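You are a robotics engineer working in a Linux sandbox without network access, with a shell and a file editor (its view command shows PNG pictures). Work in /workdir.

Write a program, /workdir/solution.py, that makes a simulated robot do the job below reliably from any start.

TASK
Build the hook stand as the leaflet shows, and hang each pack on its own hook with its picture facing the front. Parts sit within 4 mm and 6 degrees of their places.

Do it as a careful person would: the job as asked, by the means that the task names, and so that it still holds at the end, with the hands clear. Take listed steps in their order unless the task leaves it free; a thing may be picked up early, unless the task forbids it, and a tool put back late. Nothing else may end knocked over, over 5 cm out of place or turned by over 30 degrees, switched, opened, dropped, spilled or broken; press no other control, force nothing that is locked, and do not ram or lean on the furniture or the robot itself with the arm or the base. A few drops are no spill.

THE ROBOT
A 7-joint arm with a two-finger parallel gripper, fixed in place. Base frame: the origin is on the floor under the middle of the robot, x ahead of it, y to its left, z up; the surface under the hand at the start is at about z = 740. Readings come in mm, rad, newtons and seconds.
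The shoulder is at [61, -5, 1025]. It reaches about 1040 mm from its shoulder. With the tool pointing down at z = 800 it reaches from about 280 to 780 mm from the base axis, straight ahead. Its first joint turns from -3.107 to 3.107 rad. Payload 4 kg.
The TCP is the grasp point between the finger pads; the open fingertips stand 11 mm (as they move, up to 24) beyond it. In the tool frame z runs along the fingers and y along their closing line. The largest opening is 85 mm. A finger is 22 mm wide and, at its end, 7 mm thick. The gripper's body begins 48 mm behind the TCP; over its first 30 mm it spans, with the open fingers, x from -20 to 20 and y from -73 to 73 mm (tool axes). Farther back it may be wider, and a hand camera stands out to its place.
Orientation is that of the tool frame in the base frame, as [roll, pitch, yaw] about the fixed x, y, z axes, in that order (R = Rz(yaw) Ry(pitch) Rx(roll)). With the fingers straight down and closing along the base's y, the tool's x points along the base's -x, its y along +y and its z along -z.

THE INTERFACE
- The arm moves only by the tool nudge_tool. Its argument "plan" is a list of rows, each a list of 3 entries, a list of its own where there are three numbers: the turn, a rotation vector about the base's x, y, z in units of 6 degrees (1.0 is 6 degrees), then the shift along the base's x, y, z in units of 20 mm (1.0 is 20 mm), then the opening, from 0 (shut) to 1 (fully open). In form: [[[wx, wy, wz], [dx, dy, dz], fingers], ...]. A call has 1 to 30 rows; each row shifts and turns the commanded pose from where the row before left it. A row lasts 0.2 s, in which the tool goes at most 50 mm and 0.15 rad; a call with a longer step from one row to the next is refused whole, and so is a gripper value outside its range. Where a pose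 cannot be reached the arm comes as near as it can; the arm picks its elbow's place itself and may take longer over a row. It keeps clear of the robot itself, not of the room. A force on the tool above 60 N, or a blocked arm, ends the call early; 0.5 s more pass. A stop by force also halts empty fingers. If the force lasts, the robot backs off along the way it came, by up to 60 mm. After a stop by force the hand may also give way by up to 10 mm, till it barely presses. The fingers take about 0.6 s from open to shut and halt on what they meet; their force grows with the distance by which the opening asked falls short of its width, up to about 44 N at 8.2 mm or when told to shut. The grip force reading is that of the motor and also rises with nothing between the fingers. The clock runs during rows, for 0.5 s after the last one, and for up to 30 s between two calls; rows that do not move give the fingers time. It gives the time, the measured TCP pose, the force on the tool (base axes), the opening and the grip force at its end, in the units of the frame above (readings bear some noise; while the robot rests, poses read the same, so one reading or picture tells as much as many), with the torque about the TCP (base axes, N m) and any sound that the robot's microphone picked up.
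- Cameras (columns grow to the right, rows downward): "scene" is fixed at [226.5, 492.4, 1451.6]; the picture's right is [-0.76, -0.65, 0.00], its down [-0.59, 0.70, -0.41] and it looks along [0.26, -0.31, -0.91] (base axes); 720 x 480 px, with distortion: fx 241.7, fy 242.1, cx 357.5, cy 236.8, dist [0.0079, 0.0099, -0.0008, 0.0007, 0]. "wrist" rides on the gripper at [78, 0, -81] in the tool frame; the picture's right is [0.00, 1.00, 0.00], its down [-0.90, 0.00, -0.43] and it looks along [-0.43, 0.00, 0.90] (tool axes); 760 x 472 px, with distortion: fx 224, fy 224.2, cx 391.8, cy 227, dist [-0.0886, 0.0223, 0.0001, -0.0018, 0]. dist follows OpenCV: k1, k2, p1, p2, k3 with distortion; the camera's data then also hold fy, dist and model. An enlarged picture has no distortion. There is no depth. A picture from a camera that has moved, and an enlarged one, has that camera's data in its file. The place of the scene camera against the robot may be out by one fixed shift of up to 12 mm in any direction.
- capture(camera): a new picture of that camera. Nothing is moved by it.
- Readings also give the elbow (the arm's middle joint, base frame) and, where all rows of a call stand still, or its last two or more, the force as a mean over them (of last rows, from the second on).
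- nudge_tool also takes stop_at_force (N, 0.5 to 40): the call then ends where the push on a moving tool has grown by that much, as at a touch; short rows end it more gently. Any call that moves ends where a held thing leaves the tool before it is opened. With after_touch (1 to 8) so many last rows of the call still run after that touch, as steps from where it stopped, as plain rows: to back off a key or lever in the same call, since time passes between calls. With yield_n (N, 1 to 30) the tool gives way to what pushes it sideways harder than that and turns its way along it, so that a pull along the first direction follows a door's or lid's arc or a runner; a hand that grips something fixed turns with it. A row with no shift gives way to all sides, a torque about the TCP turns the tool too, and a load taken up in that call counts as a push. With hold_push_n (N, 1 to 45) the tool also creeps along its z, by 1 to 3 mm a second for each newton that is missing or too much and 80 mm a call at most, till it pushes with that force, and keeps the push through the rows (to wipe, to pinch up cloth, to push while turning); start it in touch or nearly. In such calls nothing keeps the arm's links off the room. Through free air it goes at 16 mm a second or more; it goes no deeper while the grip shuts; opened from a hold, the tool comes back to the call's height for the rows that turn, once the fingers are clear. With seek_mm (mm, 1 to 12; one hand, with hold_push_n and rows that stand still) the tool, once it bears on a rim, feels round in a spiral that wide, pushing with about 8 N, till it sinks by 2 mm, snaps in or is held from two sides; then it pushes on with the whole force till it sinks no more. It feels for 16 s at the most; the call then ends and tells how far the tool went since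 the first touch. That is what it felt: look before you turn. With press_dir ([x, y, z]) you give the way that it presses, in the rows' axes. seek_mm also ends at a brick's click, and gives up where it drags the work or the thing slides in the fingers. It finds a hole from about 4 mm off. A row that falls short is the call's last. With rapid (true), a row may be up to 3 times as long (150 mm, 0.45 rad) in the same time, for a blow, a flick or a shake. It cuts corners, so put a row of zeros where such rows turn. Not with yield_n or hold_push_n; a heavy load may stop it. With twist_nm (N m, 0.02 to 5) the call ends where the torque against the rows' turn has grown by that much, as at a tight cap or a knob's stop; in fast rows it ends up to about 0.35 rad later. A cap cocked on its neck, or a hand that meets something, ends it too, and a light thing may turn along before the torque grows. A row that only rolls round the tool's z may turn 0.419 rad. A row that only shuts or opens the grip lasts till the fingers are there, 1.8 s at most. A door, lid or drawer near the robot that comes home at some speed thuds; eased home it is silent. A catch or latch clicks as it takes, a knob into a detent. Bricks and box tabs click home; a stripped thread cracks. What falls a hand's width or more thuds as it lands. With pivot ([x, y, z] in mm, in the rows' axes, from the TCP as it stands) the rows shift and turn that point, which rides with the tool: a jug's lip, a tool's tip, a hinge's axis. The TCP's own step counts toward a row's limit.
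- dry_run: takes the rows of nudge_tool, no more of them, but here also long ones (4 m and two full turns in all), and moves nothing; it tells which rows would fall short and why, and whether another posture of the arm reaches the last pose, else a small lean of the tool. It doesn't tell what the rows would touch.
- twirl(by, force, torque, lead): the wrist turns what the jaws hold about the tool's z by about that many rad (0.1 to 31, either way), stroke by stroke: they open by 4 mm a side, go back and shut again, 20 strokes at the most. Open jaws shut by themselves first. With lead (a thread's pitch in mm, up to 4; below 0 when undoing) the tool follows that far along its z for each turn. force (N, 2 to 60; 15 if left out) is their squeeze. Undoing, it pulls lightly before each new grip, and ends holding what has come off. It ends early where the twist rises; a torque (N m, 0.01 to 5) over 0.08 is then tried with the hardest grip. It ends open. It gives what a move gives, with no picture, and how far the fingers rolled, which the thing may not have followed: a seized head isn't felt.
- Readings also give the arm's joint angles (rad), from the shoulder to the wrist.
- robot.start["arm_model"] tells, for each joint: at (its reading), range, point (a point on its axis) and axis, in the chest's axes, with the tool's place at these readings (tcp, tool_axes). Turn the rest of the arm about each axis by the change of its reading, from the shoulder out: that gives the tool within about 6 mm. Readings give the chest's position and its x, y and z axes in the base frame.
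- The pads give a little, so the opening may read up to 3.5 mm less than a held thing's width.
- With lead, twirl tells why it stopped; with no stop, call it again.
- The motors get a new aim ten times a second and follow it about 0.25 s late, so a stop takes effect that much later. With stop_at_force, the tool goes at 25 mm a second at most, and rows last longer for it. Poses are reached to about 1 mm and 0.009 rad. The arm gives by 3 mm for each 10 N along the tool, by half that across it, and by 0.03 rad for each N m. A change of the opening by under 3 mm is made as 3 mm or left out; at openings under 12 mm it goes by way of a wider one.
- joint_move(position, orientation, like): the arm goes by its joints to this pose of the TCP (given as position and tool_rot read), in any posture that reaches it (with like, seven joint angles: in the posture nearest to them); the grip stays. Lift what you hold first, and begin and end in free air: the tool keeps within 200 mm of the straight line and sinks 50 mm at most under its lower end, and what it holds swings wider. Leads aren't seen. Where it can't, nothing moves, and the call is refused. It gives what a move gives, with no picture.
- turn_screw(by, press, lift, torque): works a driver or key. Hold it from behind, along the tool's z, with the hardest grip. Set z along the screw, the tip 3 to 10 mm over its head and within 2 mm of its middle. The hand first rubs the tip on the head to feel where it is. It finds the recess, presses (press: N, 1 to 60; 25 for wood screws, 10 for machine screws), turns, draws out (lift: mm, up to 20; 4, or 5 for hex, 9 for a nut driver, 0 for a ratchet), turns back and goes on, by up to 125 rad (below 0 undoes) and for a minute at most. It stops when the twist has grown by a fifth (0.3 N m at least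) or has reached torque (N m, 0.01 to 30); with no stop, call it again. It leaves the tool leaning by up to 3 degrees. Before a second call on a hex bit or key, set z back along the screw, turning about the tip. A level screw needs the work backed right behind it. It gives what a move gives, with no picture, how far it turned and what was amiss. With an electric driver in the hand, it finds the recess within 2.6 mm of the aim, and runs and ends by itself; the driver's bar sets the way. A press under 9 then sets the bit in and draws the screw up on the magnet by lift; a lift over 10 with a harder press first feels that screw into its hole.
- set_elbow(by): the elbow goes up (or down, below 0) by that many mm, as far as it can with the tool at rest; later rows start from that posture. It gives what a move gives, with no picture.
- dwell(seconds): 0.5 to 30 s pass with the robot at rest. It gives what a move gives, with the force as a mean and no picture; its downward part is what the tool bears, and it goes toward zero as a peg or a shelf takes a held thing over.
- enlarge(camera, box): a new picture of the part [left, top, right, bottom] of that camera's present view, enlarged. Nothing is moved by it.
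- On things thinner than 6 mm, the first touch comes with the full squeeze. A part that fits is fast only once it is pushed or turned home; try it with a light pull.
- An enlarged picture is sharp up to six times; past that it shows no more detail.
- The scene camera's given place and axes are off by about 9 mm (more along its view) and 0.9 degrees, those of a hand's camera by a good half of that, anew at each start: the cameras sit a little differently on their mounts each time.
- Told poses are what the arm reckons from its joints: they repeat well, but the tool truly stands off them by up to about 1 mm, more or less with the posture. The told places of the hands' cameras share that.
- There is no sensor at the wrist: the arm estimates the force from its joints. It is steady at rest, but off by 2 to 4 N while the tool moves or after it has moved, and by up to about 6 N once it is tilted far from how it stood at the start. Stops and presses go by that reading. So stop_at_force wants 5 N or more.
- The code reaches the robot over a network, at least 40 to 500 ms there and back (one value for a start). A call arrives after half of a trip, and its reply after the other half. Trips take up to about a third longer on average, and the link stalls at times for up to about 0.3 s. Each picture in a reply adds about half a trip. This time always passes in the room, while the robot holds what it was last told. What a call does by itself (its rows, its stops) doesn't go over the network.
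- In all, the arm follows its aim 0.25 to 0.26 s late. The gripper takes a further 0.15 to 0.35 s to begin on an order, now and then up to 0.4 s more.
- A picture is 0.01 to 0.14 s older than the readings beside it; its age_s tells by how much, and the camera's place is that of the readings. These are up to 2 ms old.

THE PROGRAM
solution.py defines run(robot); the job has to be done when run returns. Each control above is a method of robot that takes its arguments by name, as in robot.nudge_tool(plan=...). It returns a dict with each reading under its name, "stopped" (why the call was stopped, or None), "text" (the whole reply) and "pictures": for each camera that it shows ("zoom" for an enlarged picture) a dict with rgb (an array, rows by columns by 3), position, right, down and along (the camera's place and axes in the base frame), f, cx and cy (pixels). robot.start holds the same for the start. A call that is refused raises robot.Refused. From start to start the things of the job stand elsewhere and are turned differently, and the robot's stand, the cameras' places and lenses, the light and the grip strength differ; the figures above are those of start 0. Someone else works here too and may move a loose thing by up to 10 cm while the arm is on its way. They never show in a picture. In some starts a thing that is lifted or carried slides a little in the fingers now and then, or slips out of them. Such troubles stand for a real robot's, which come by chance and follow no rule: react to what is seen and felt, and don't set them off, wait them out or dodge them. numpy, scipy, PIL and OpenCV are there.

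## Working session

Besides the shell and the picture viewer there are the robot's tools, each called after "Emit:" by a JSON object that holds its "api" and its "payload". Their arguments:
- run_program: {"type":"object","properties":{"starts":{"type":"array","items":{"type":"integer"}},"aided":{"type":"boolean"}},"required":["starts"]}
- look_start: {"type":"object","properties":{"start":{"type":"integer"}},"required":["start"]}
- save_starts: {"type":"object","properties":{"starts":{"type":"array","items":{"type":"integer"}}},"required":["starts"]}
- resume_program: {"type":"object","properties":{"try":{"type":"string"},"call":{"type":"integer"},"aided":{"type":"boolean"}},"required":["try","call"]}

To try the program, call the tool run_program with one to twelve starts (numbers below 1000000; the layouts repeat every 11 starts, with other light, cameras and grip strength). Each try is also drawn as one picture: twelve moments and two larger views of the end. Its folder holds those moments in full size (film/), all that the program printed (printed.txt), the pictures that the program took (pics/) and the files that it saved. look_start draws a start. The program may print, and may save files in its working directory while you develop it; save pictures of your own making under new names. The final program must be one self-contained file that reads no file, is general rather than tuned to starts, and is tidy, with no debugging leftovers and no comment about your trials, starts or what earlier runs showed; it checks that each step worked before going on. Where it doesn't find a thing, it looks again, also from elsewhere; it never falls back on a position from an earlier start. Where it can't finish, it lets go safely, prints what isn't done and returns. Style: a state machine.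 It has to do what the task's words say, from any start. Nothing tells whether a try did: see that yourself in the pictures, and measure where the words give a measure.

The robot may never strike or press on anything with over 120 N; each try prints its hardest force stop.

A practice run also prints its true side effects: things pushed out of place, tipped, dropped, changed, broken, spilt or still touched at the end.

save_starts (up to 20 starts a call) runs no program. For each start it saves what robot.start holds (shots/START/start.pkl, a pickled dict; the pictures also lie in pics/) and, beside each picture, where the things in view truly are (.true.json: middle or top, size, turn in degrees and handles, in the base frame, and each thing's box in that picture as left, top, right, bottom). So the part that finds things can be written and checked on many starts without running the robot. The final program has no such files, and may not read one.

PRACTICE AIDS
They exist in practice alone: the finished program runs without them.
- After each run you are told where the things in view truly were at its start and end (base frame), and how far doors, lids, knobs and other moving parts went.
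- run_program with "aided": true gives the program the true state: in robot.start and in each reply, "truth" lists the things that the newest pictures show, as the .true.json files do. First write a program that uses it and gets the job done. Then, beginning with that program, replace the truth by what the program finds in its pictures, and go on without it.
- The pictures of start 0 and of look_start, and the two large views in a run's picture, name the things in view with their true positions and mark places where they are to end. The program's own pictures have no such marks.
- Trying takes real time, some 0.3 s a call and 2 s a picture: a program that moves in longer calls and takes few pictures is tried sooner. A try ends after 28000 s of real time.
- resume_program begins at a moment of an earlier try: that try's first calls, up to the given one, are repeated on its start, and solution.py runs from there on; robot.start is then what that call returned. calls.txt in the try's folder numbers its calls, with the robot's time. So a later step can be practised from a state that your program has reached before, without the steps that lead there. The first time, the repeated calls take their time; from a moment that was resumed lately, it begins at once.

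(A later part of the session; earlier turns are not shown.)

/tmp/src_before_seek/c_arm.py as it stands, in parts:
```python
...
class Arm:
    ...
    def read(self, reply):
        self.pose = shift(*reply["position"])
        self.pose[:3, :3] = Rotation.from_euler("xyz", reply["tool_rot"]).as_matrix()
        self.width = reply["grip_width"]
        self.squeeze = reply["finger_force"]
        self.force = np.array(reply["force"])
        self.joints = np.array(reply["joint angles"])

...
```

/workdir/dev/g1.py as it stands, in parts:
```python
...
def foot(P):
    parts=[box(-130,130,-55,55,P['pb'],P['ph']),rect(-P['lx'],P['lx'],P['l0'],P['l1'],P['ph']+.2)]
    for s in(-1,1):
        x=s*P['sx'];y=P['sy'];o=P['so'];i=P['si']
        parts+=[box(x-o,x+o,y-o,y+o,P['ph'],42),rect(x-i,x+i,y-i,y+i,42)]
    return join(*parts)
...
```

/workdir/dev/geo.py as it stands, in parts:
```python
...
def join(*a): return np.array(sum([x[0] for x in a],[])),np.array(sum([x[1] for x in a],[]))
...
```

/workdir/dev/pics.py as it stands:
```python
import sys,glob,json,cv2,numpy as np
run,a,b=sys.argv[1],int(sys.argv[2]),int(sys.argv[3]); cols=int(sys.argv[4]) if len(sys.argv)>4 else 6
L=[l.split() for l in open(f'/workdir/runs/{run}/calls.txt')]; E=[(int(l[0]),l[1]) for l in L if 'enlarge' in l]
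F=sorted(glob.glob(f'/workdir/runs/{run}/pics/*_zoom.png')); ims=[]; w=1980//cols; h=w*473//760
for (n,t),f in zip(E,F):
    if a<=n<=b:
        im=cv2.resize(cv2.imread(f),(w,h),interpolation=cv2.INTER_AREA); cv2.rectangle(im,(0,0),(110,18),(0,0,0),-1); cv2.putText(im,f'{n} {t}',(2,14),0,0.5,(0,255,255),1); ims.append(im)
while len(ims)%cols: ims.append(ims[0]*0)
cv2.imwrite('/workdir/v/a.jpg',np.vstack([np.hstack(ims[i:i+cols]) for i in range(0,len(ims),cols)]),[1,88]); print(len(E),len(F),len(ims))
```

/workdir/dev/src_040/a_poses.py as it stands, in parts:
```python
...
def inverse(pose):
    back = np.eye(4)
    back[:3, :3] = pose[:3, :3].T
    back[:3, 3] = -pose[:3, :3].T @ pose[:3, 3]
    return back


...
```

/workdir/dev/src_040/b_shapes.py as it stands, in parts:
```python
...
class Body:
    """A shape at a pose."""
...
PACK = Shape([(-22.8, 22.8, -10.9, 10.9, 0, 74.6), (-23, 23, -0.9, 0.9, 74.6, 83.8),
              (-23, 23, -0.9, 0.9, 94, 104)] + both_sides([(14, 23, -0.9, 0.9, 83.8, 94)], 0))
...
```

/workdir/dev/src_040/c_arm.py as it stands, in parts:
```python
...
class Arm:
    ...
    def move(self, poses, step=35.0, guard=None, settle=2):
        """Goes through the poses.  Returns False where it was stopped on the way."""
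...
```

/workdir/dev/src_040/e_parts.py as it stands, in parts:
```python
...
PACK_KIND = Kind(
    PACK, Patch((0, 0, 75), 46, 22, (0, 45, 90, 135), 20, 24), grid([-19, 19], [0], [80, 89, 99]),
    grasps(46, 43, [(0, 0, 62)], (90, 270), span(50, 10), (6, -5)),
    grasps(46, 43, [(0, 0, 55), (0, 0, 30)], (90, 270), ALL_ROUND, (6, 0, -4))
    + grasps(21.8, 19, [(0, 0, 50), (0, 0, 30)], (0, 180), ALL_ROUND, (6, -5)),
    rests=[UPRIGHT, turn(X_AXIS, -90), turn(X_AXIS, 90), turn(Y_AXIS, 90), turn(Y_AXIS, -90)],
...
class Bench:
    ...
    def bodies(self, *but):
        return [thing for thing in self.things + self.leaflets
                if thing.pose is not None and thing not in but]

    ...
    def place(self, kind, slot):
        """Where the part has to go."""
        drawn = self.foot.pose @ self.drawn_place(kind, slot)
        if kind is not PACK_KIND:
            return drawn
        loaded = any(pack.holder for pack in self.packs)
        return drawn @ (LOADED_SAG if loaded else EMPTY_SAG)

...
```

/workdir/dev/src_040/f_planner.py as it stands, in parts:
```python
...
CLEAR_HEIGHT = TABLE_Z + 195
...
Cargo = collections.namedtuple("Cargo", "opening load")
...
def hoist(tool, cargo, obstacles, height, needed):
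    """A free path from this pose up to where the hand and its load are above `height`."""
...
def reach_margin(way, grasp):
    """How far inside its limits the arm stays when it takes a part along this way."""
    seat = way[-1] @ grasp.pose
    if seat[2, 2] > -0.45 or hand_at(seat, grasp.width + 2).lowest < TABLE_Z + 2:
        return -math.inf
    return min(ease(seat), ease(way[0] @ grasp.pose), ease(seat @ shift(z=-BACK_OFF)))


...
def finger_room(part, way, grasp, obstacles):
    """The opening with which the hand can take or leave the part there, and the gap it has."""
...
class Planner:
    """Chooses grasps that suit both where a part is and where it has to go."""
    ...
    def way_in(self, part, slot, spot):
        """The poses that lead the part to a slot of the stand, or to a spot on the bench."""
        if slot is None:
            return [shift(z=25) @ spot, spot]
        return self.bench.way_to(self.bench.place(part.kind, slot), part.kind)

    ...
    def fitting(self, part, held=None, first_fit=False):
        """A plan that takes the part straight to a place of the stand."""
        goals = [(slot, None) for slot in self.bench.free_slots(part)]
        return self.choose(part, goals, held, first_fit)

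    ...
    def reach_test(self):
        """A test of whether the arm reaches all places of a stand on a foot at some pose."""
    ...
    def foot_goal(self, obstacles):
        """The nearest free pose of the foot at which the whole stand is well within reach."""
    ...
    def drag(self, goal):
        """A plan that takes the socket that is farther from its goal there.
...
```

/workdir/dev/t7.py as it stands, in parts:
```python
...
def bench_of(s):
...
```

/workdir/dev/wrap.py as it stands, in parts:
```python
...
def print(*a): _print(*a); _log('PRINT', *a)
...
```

View /workdir/v/b.jpg

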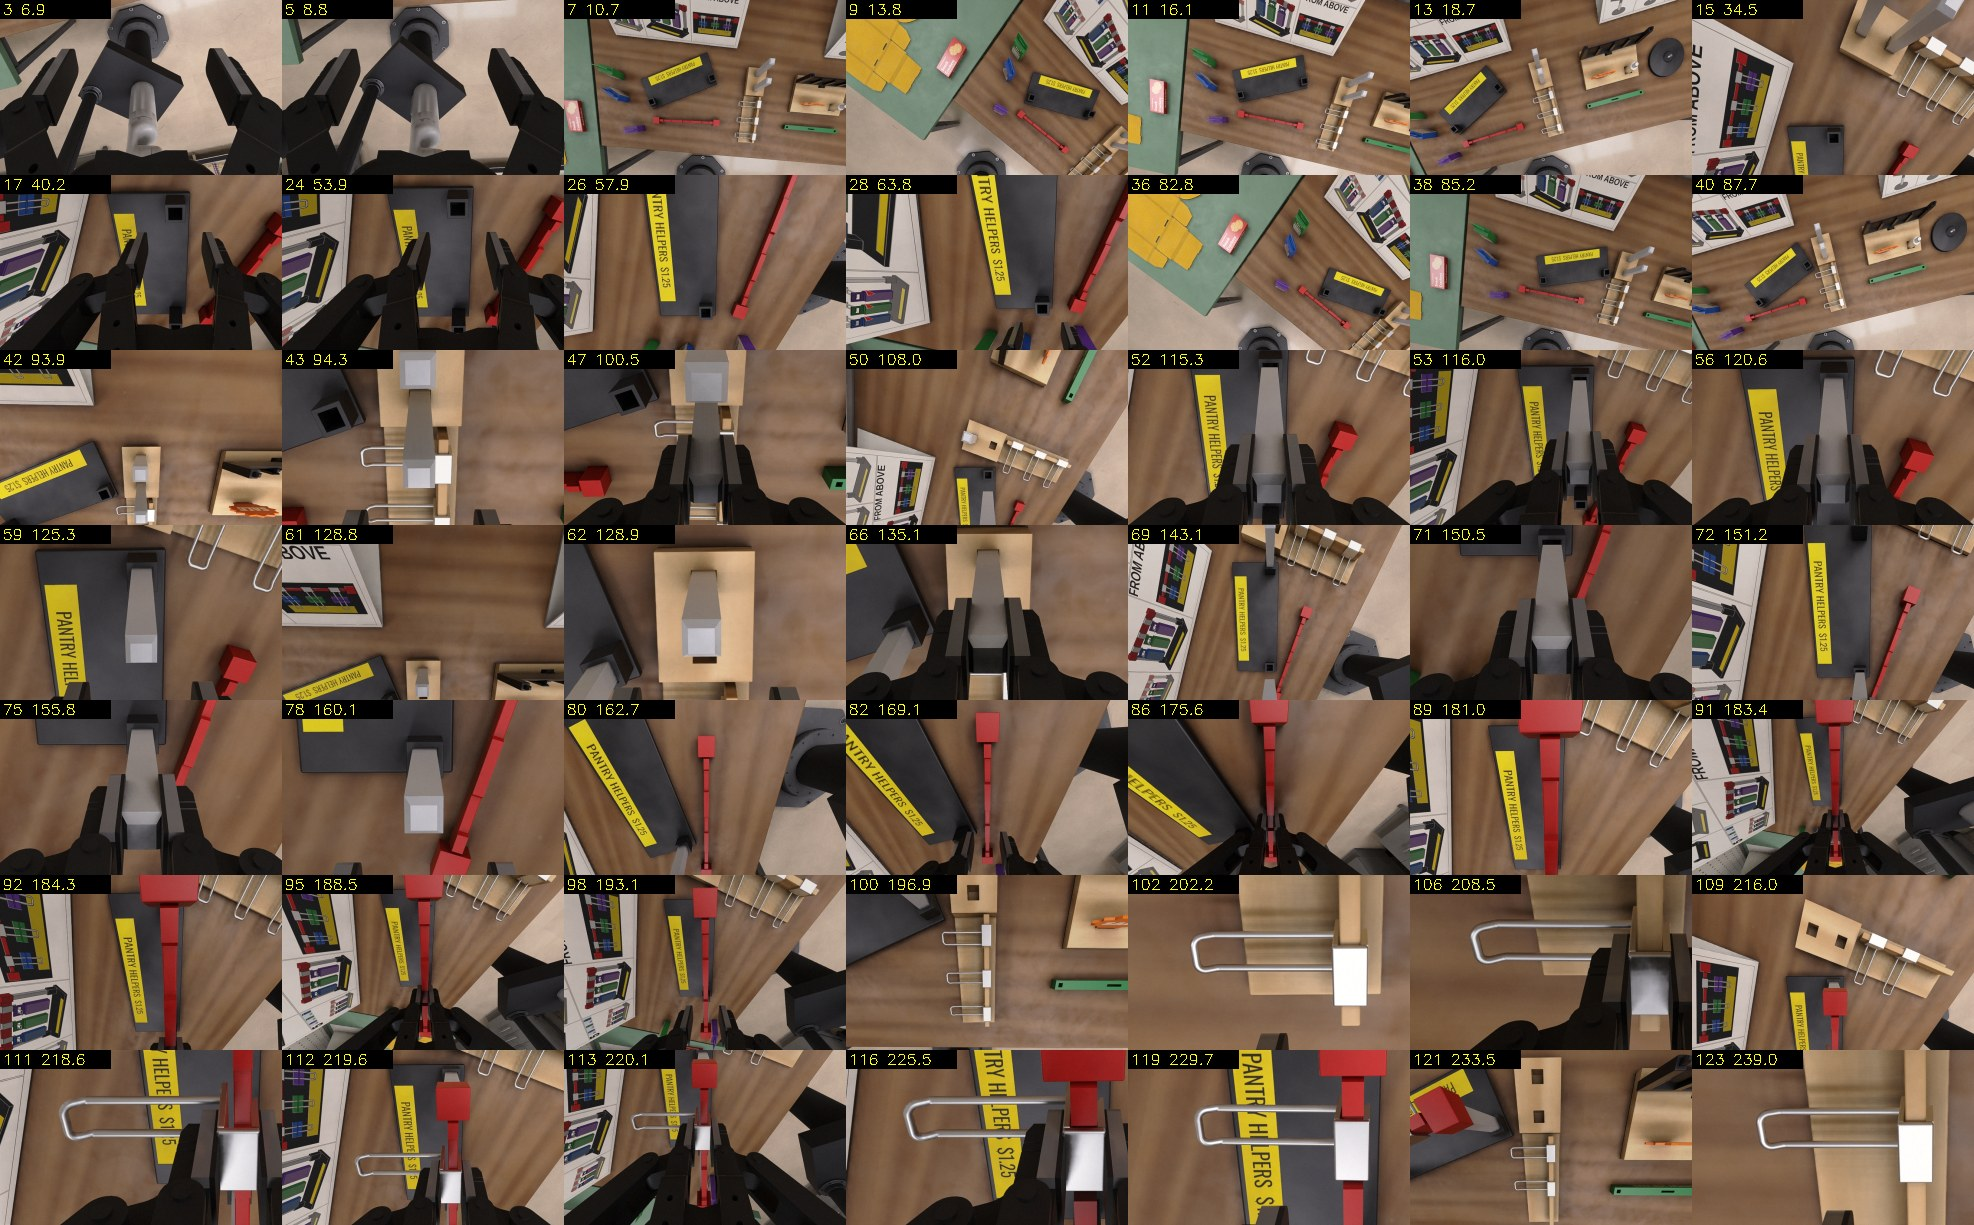

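```bash
cd /workdir && python3 dev/pics.py 040_start106 160 290 8; cp v/a.jpg v/b.jpg; python3 dev/pics.py 040_start102 120 330 8
```

```text
107 107 48
152 152 80
```

View /workdir/v/b.jpg

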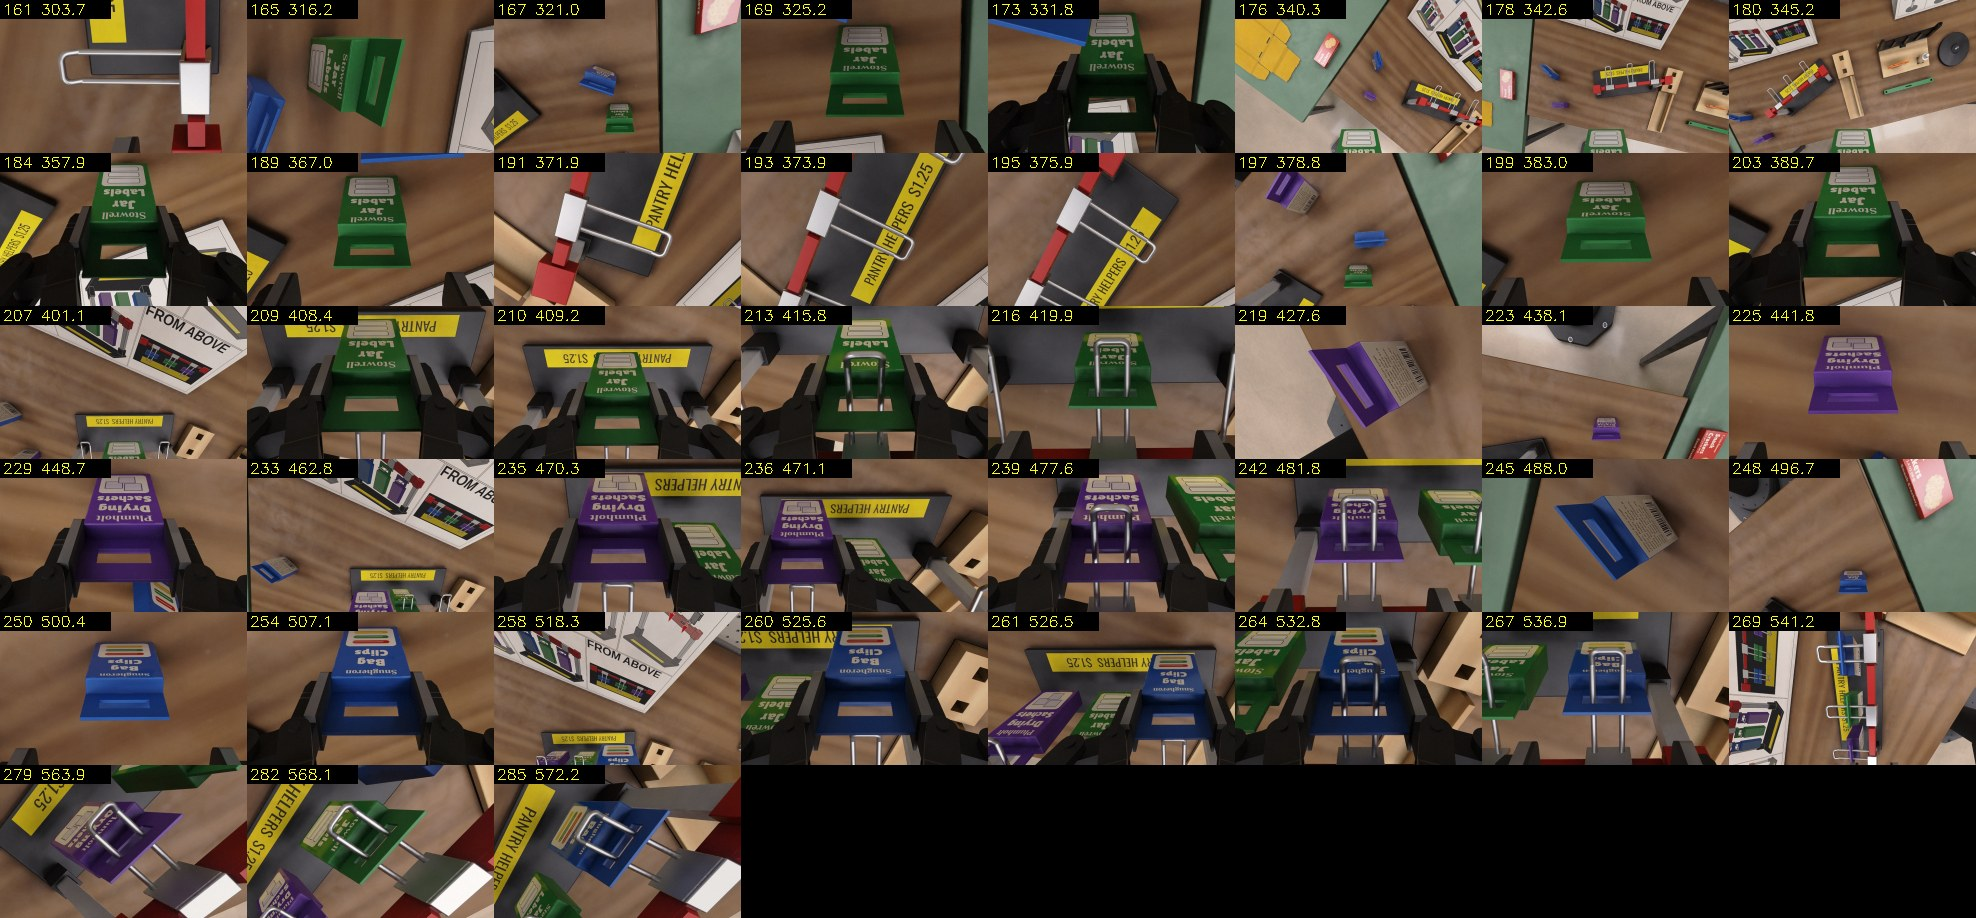

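View /workdir/v/a.jpg

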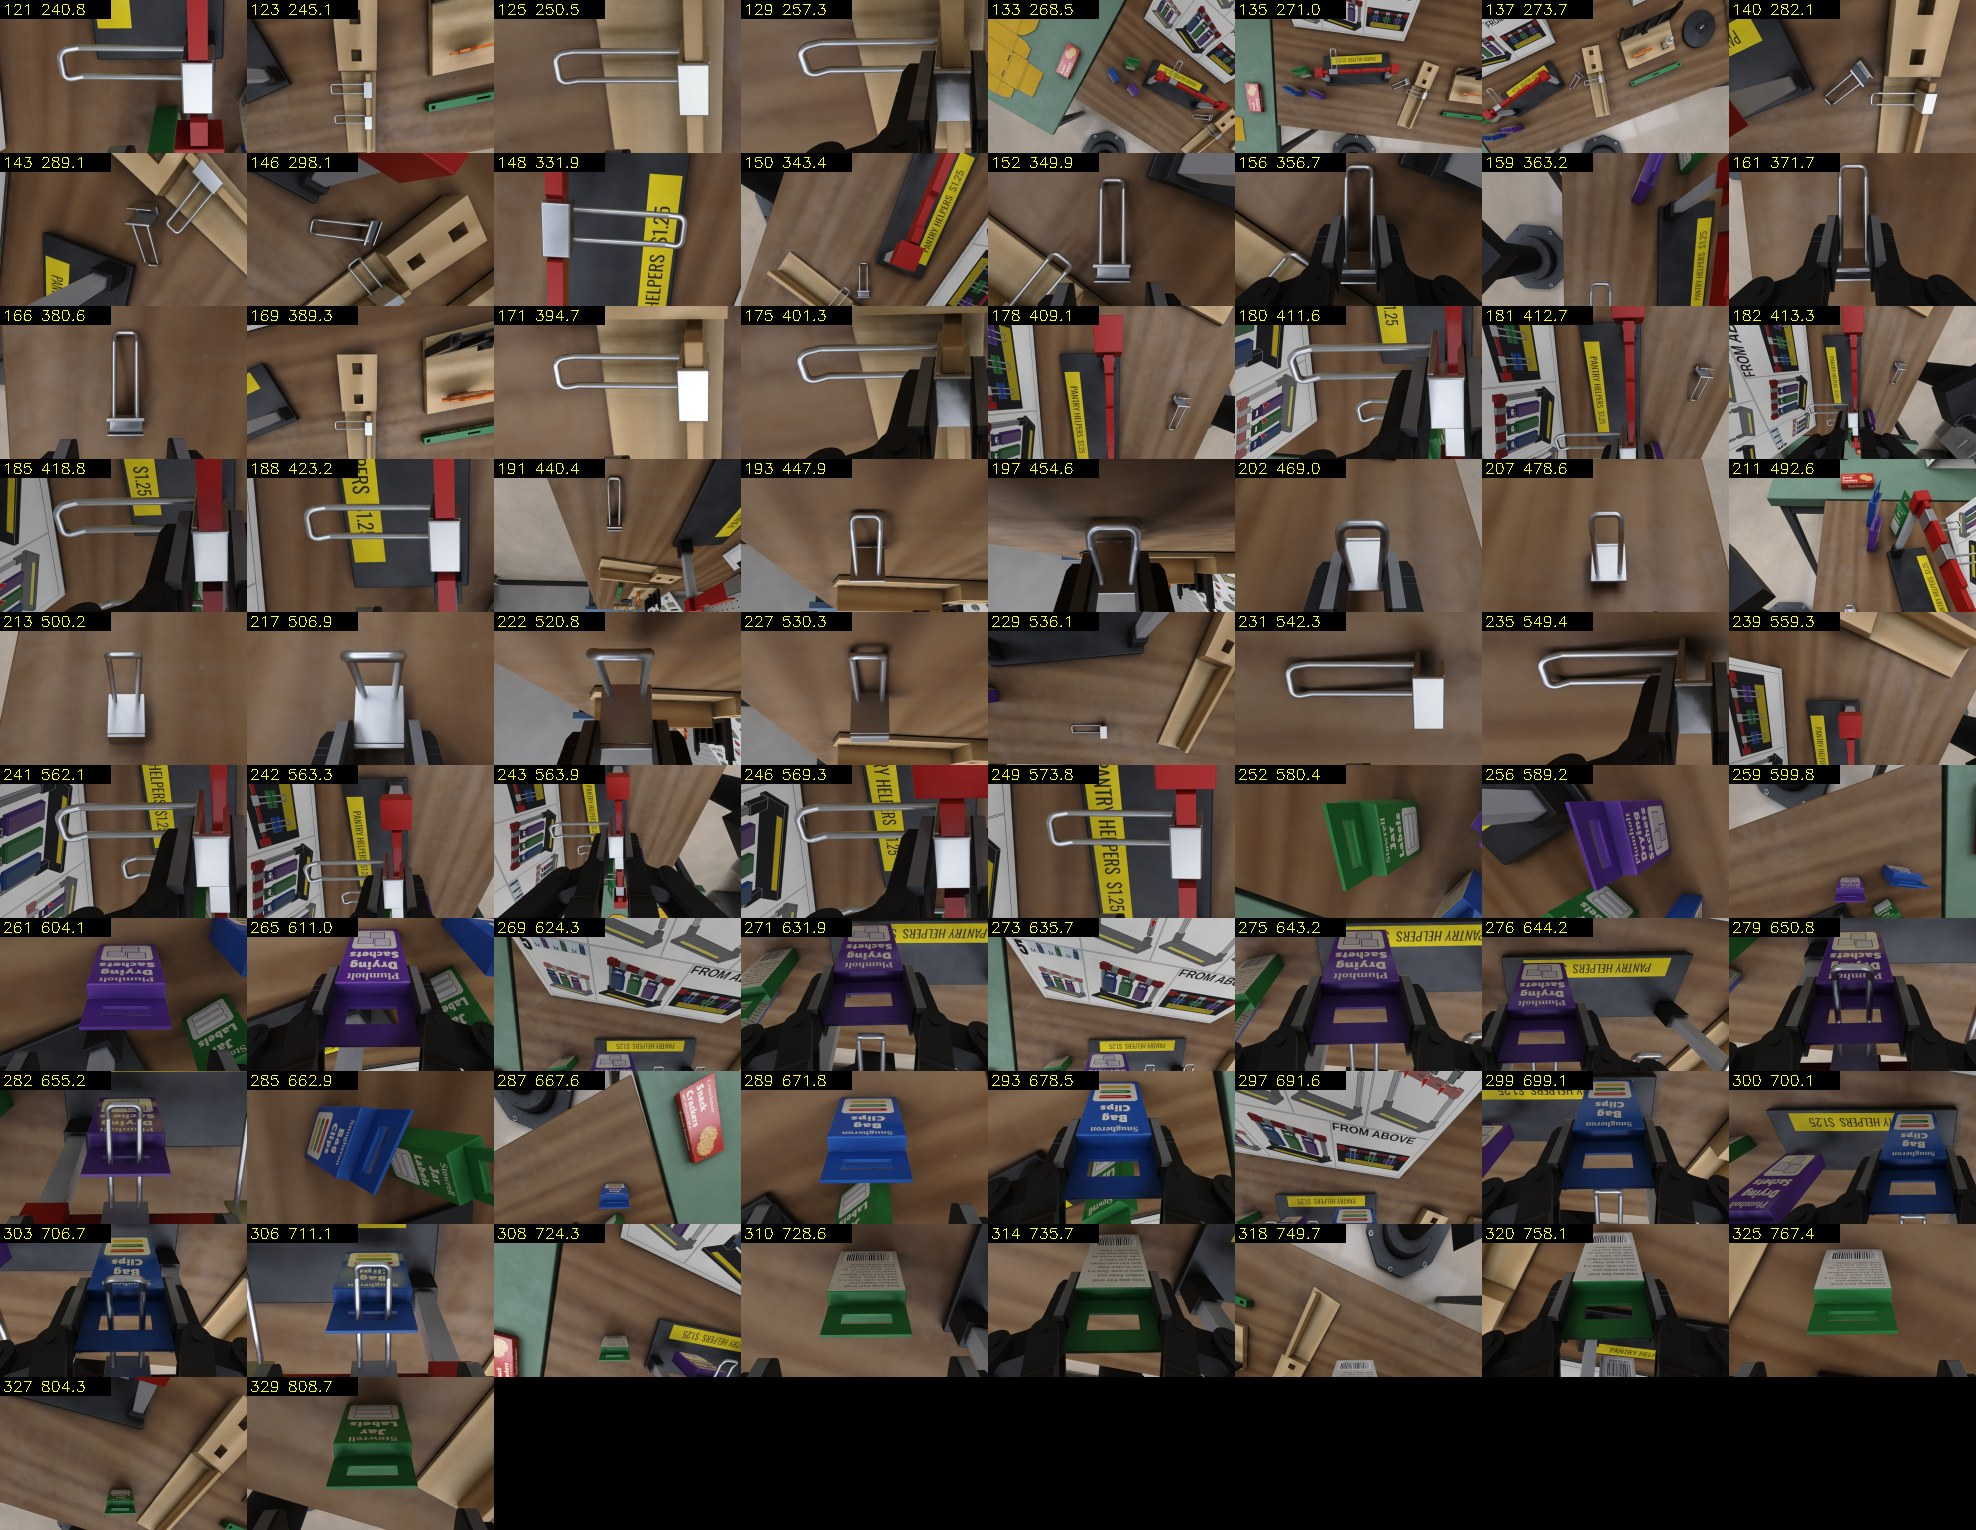

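```bash
cd /workdir && python3 dev/pics.py 040_start102 326 440 8; cat dev/t7.py | head -60; cat dev/covsum.py
```

```text
152 152 40
exec(open('/workdir/dev/lib.py').read())
NAMES={'foot':'stand foot','hook block':'hook block','crossbar':'crossbar','blue pack':'bag clip pack','green pack':'jar label pack','purple pack':'drying sachet pack'}
def bench_of(s):
    L=pickle.load(open(f'runs/008_start{s}/log.pkl','rb'))
    T={t['name']:t for l in L for t in l['truth']}
    B=Bench()
    for th in (B.foot,B.block,B.bar,*B.packs): th.pose=tpose(T[NAMES[th.name]])
    for p,o in zip(B.posts+B.hooks,BLOCK_HOLES+BLOCK_RAIL): p.pose=B.block.pose@o; p.holder=B.block
    B.leaflets=[Body(LEAFLET,tpose(T['leaflet'],(0,-96,0)))]
    m=pickle.load(open(f'runs/008_start{s}/mount.pkl','rb'))
    P=[]
    for l in L[:3]:
        pose=shift(*l['position']); pose[:3,:3]=np.transpose([l['right'],l['down'],l['along']]); P.append(Picture(l,pose@m,[hand_at(l['tool'],l['width'])]))
    B.view=TopView(P,white_of(P))
    return B
def desc(part,plan,Pl):
    g=plan.grasp; lean=math.degrees(math.acos(min(1,abs(g.pose[2,2]))))*-np.sign(g.pose[2,0])*np.sign(g.pose[2,2])
    w=Pl.way_in(part,plan.slot,plan.spot)
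    return f"{part.name[:2]}{plan.slot if plan.slot is not None else '_SPOT'} l{lean:.0f} c{g.cost:.0f} o{plan.take-g.width:.0f}/{plan.leave-g.width:.0f} e{ease(part.pose@plan.twin@g.pose):.0f}/{reach_margin(w,g):.0f}"
def simulate(B):
    Pl=Planner(B); line=''; ok=True
    if not Pl.reach_test()(B.foot.pose,6):
        g=Pl.foot_goal(B.bodies(B.foot))
        if g is None: line+='NOGOAL '
        else:
            line+='DRAG %.0f/%.0f '%gap(g,B.foot.pose)
            for k in range(2):
                pl=Pl.drag(g)
                if pl is None: line+='NODRAG '; break
                B.move(B.foot,pl.spot)
    for step in B.steps:
        for k in range(8):
            parts=sorted([p for p in step if not p.home],key=lambda p:(p.slot!=1,radius_of(p.middle)))
            if not parts: break
            for part in parts:
                plan=Pl.fitting(part)
                if plan: break
            if not plan:
                for part in parts:
                    plan=Pl.stopover(part,B.view)
                    if plan: break
            if not plan:
                line+=f'| {part.name[:4]} NONE '; ok=False; part.slot=B.free_slots(part)[0]; part.pose=B.place(part.kind,part.slot); part.holder=B.foot; part.home=True; continue
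            line+='| '+desc(part,plan,Pl)+' '; g=plan.grasp; part.pose=part.pose@plan.twin; w=Pl.way_in(part,plan.slot,plan.spot)
            if route(B.way_out(part)[0]@g.pose,w[0]@g.pose,Cargo(g.width,Body(part.shape,inverse(g.pose))),B.bodies(part)) is None: line+='NOROUTE '; ok=False
            part.pose=w[-1]; part.holder=None
            if plan.slot is not None: part.slot=plan.slot; part.holder=B.foot; part.home=True
            if route(w[-1]@g.pose@shift(z=-BACK_OFF),around(bearing(B.foot.middle),440,1100)@HALF_TURN@POINT_DOWN,Cargo(plan.leave,None),B.bodies()) is None: line+='NOLEAVE '; ok=False
    return ok,line
if __name__=='__main__':
  for s in range(11):
    t0=time.time(); ok,line=simulate(bench_of(s)); print(s,line,round(time.time()-t0,1),flush=True)
import sys,re,collections,glob
C=collections.defaultdict(collections.Counter); bad=[]
for f in glob.glob('/tmp/cov?.txt'):
  for l in open(f):
    m=re.match(r'(\d+) (\d+) (post|crossbar|hook|\w+ pack)( \d)? (\S+) r',l)
    if not m: print('??',l[:100]); continue
    ch=m[5].split('>'); k='NONE' if ch[-1] in('NONE','LOOP') else 'dismantle' if any(':' in c for c in ch) else '>'.join(ch)
    if '!' in m[5]: k+='!'
    if 'NONE' in k or '!' in k or len(ch)>9: bad.append(l.strip()[:260])
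    C[m[3].split()[-1]][k]+=1
for k in C: print(k,sum(C[k].values()),dict(C[k]))
print('\n'.join(bad))
```

View /workdir/v/a.jpg

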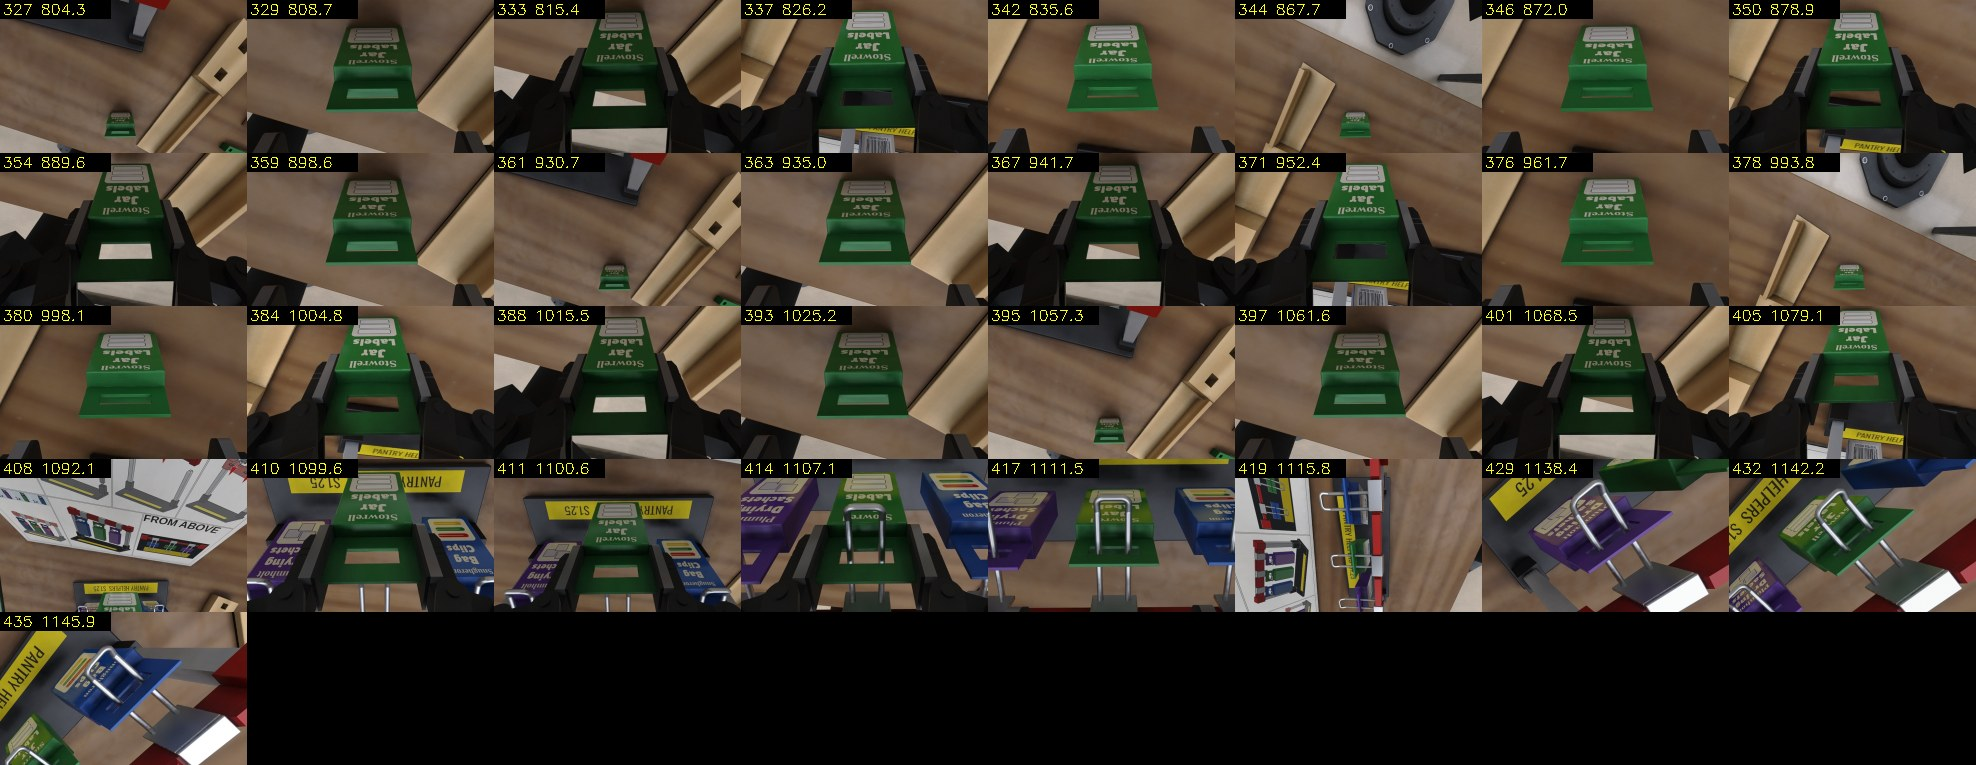

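```bash
cd /workdir && export OMP_NUM_THREADS=1 && ls runs/039_start80/survey*; grep -E "^(CHOOSE|  plan)" runs/039_start80/log.txt | tail -12; cat > dev/t51.py <<'E'
exec(open('/workdir/dev/t7.py').read().split("if __name__")[0])
def built(s):
    B=bench_of(s); Pl=Planner(B)
    if not Pl.reach_test()(B.foot.pose,6):
        g=Pl.foot_goal(B.bodies(B.foot))
        for k in range(2): B.move(B.foot,Pl.drag(g).spot)
    for step in B.steps[:3]:
        for i,p in enumerate(step): p.slot=i; p.pose=B.place(p.kind,i); p.holder=B.foot; p.home=True
    return B,Pl
if __name__=='__main__':
  for s in range(11):
    B,Pl=built(s); g=B.packs[1]
    first=[bool(Pl.fitting(p)) for p in B.packs]
    for p in (B.packs[0],B.packs[2]): p.holder=B.foot; p.home=True; p.pose=B.place(PACK_KIND,p.slot)
    way=Pl.way_in(g,1,None); ob=B.bodies(g); out=[]
    for gr in PACK_KIND.grasps:
        m=reach_margin(way,gr)
        if m>0:
            o,f=finger_room(g,way,gr,ob); cargo=Cargo(46,Body(PACK,inverse(gr.pose)))
            if f>-9 : out.append(f"l{gr.lean:.0f}c{gr.cost:.0f}{'+' if gr.pose[0,1]>0 else '-'}:m{m:.0f}/f{f:.1f}{'' if hoist(way[0]@gr.pose,cargo,ob,CLEAR_HEIGHT,1.5) else '!rise'}")
    print(s,first,' '.join(out),flush=True)
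E
python3 dev/t51.py
```

```text
runs/039_start80/survey14.pkl
runs/039_start80/survey148.pkl
runs/039_start80/survey43.pkl
runs/039_start80/survey78.pkl
  plan purple pack slot 2 lean 0 cost 0.0 w46 open 68/68 
CHOOSE purple pack
  plan blue pack slot 0 lean 0 cost 0.0 w46 open 68/68 
CHOOSE blue pack
  plan green pack slot None lean 0 cost 0.0 w46 open 68/68 spot [443.7 288.5 740. ] up [0. 0. 1.]
CHOOSE green pack
  plan green pack slot 1 lean 0 cost 15.0 w46 open 68/54 
CHOOSE green pack
CHOOSE 
CHOOSE purple pack
CHOOSE green pack
CHOOSE blue pack
0 [True, True, True] l-40c40-:m4/f5.0 l-40c55-:m7/f6.0 l-20c35-:m10/f4.6 l-10c25-:m20/f3.4 l0c15-:m9/f3.1 l0c15+:m69/f3.1 l10c28+:m39/f3.4 l20c41+:m10/f4.6 l40c52+:m4/f5.0 l40c67+:m7/f6.0
1 [True, True, True] l0c15+:m68/f3.1 l10c28+:m55/f3.4 l20c41+:m19/f4.6
2 [True, False, True] l0c15+:m73/f3.1 l10c28+:m52/f3.4 l20c41+:m16/f4.6
3 [True, False, True] l0c15-:m23/f3.1
4 [False, True, True] l-30c30-:m13/f4.4 l-30c45-:m8/f5.2 l-20c35-:m31/f4.6 l-10c25-:m53/f3.4 l0c15-:m69/f3.1 l0c15+:m69/f3.1 l10c28+:m53/f3.4 l20c41+:m31/f4.6 l30c39+:m13/f4.4 l30c54+:m8/f5.2
5 [True, True, True] l-50c50-:m39/f5.0 l-50c65-:m40/f6.0 l-40c40-:m21/f5.0 l-40c55-:m22/f6.0 l-30c30-:m22/f4.4 l-30c45-:m24/f5.2 l-20c35-:m40/f4.6 l-10c25-:m50/f3.4 l0c15-:m38/f3.1 l0c15+:m67/f3.1 l10c28+:m65/f3.4 l20c41+:m40/f4.6 l30c39+:m22/f4.4 l30c54+:m24/f5.2 l40c52+:m21/f5.0 l40c67+:m22/f6.0 l50c65+:m36/f5.0 l50c80+:m38/f6.0
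6 [True, True, True] l-50c50-:m4/f5.0 l-50c65-:m6/f6.0 l-40c40-:m4/f5.0 l-40c55-:m5/f6.0 l-30c30-:m3/f4.4 l-30c45-:m5/f5.2 l-20c35-:m28/f4.6 l-10c25-:m25/f3.4 l0c15-:m16/f3.1 l0c15+:m69/f3.1 l10c28+:m58/f3.4 l20c41+:m28/f4.6 l30c39+:m3/f4.4 l30c54+:m5/f5.2 l40c52+:m4/f5.0 l40c67+:m5/f6.0 l50c65+:m4/f5.0 l50c80+:m6/f6.0
7 [True, False, True] l0c15-:m33/f3.1
8 [True, False, True] l0c15-:m38/f3.1 l0c15+:m10/f3.1
9 [True, True, True] l-30c30-:m2/f4.4 l-30c45-:m4/f5.2 l-20c35-:m32/f4.6 l-10c25-:m16/f3.4 l0c15-:m9/f3.1 l0c15+:m42/f3.1 l10c28+:m64/f3.4 l20c41+:m32/f4.6 l30c39+:m2/f4.4 l30c54+:m4/f5.2
10 [True, True, True] l-20c35-:m13/f4.6 l-10c25-:m10/f3.4 l0c15-:m2/f3.1 l0c15+:m76/f3.1 l10c28+:m45/f3.4 l20c41+:m13/f4.6
```

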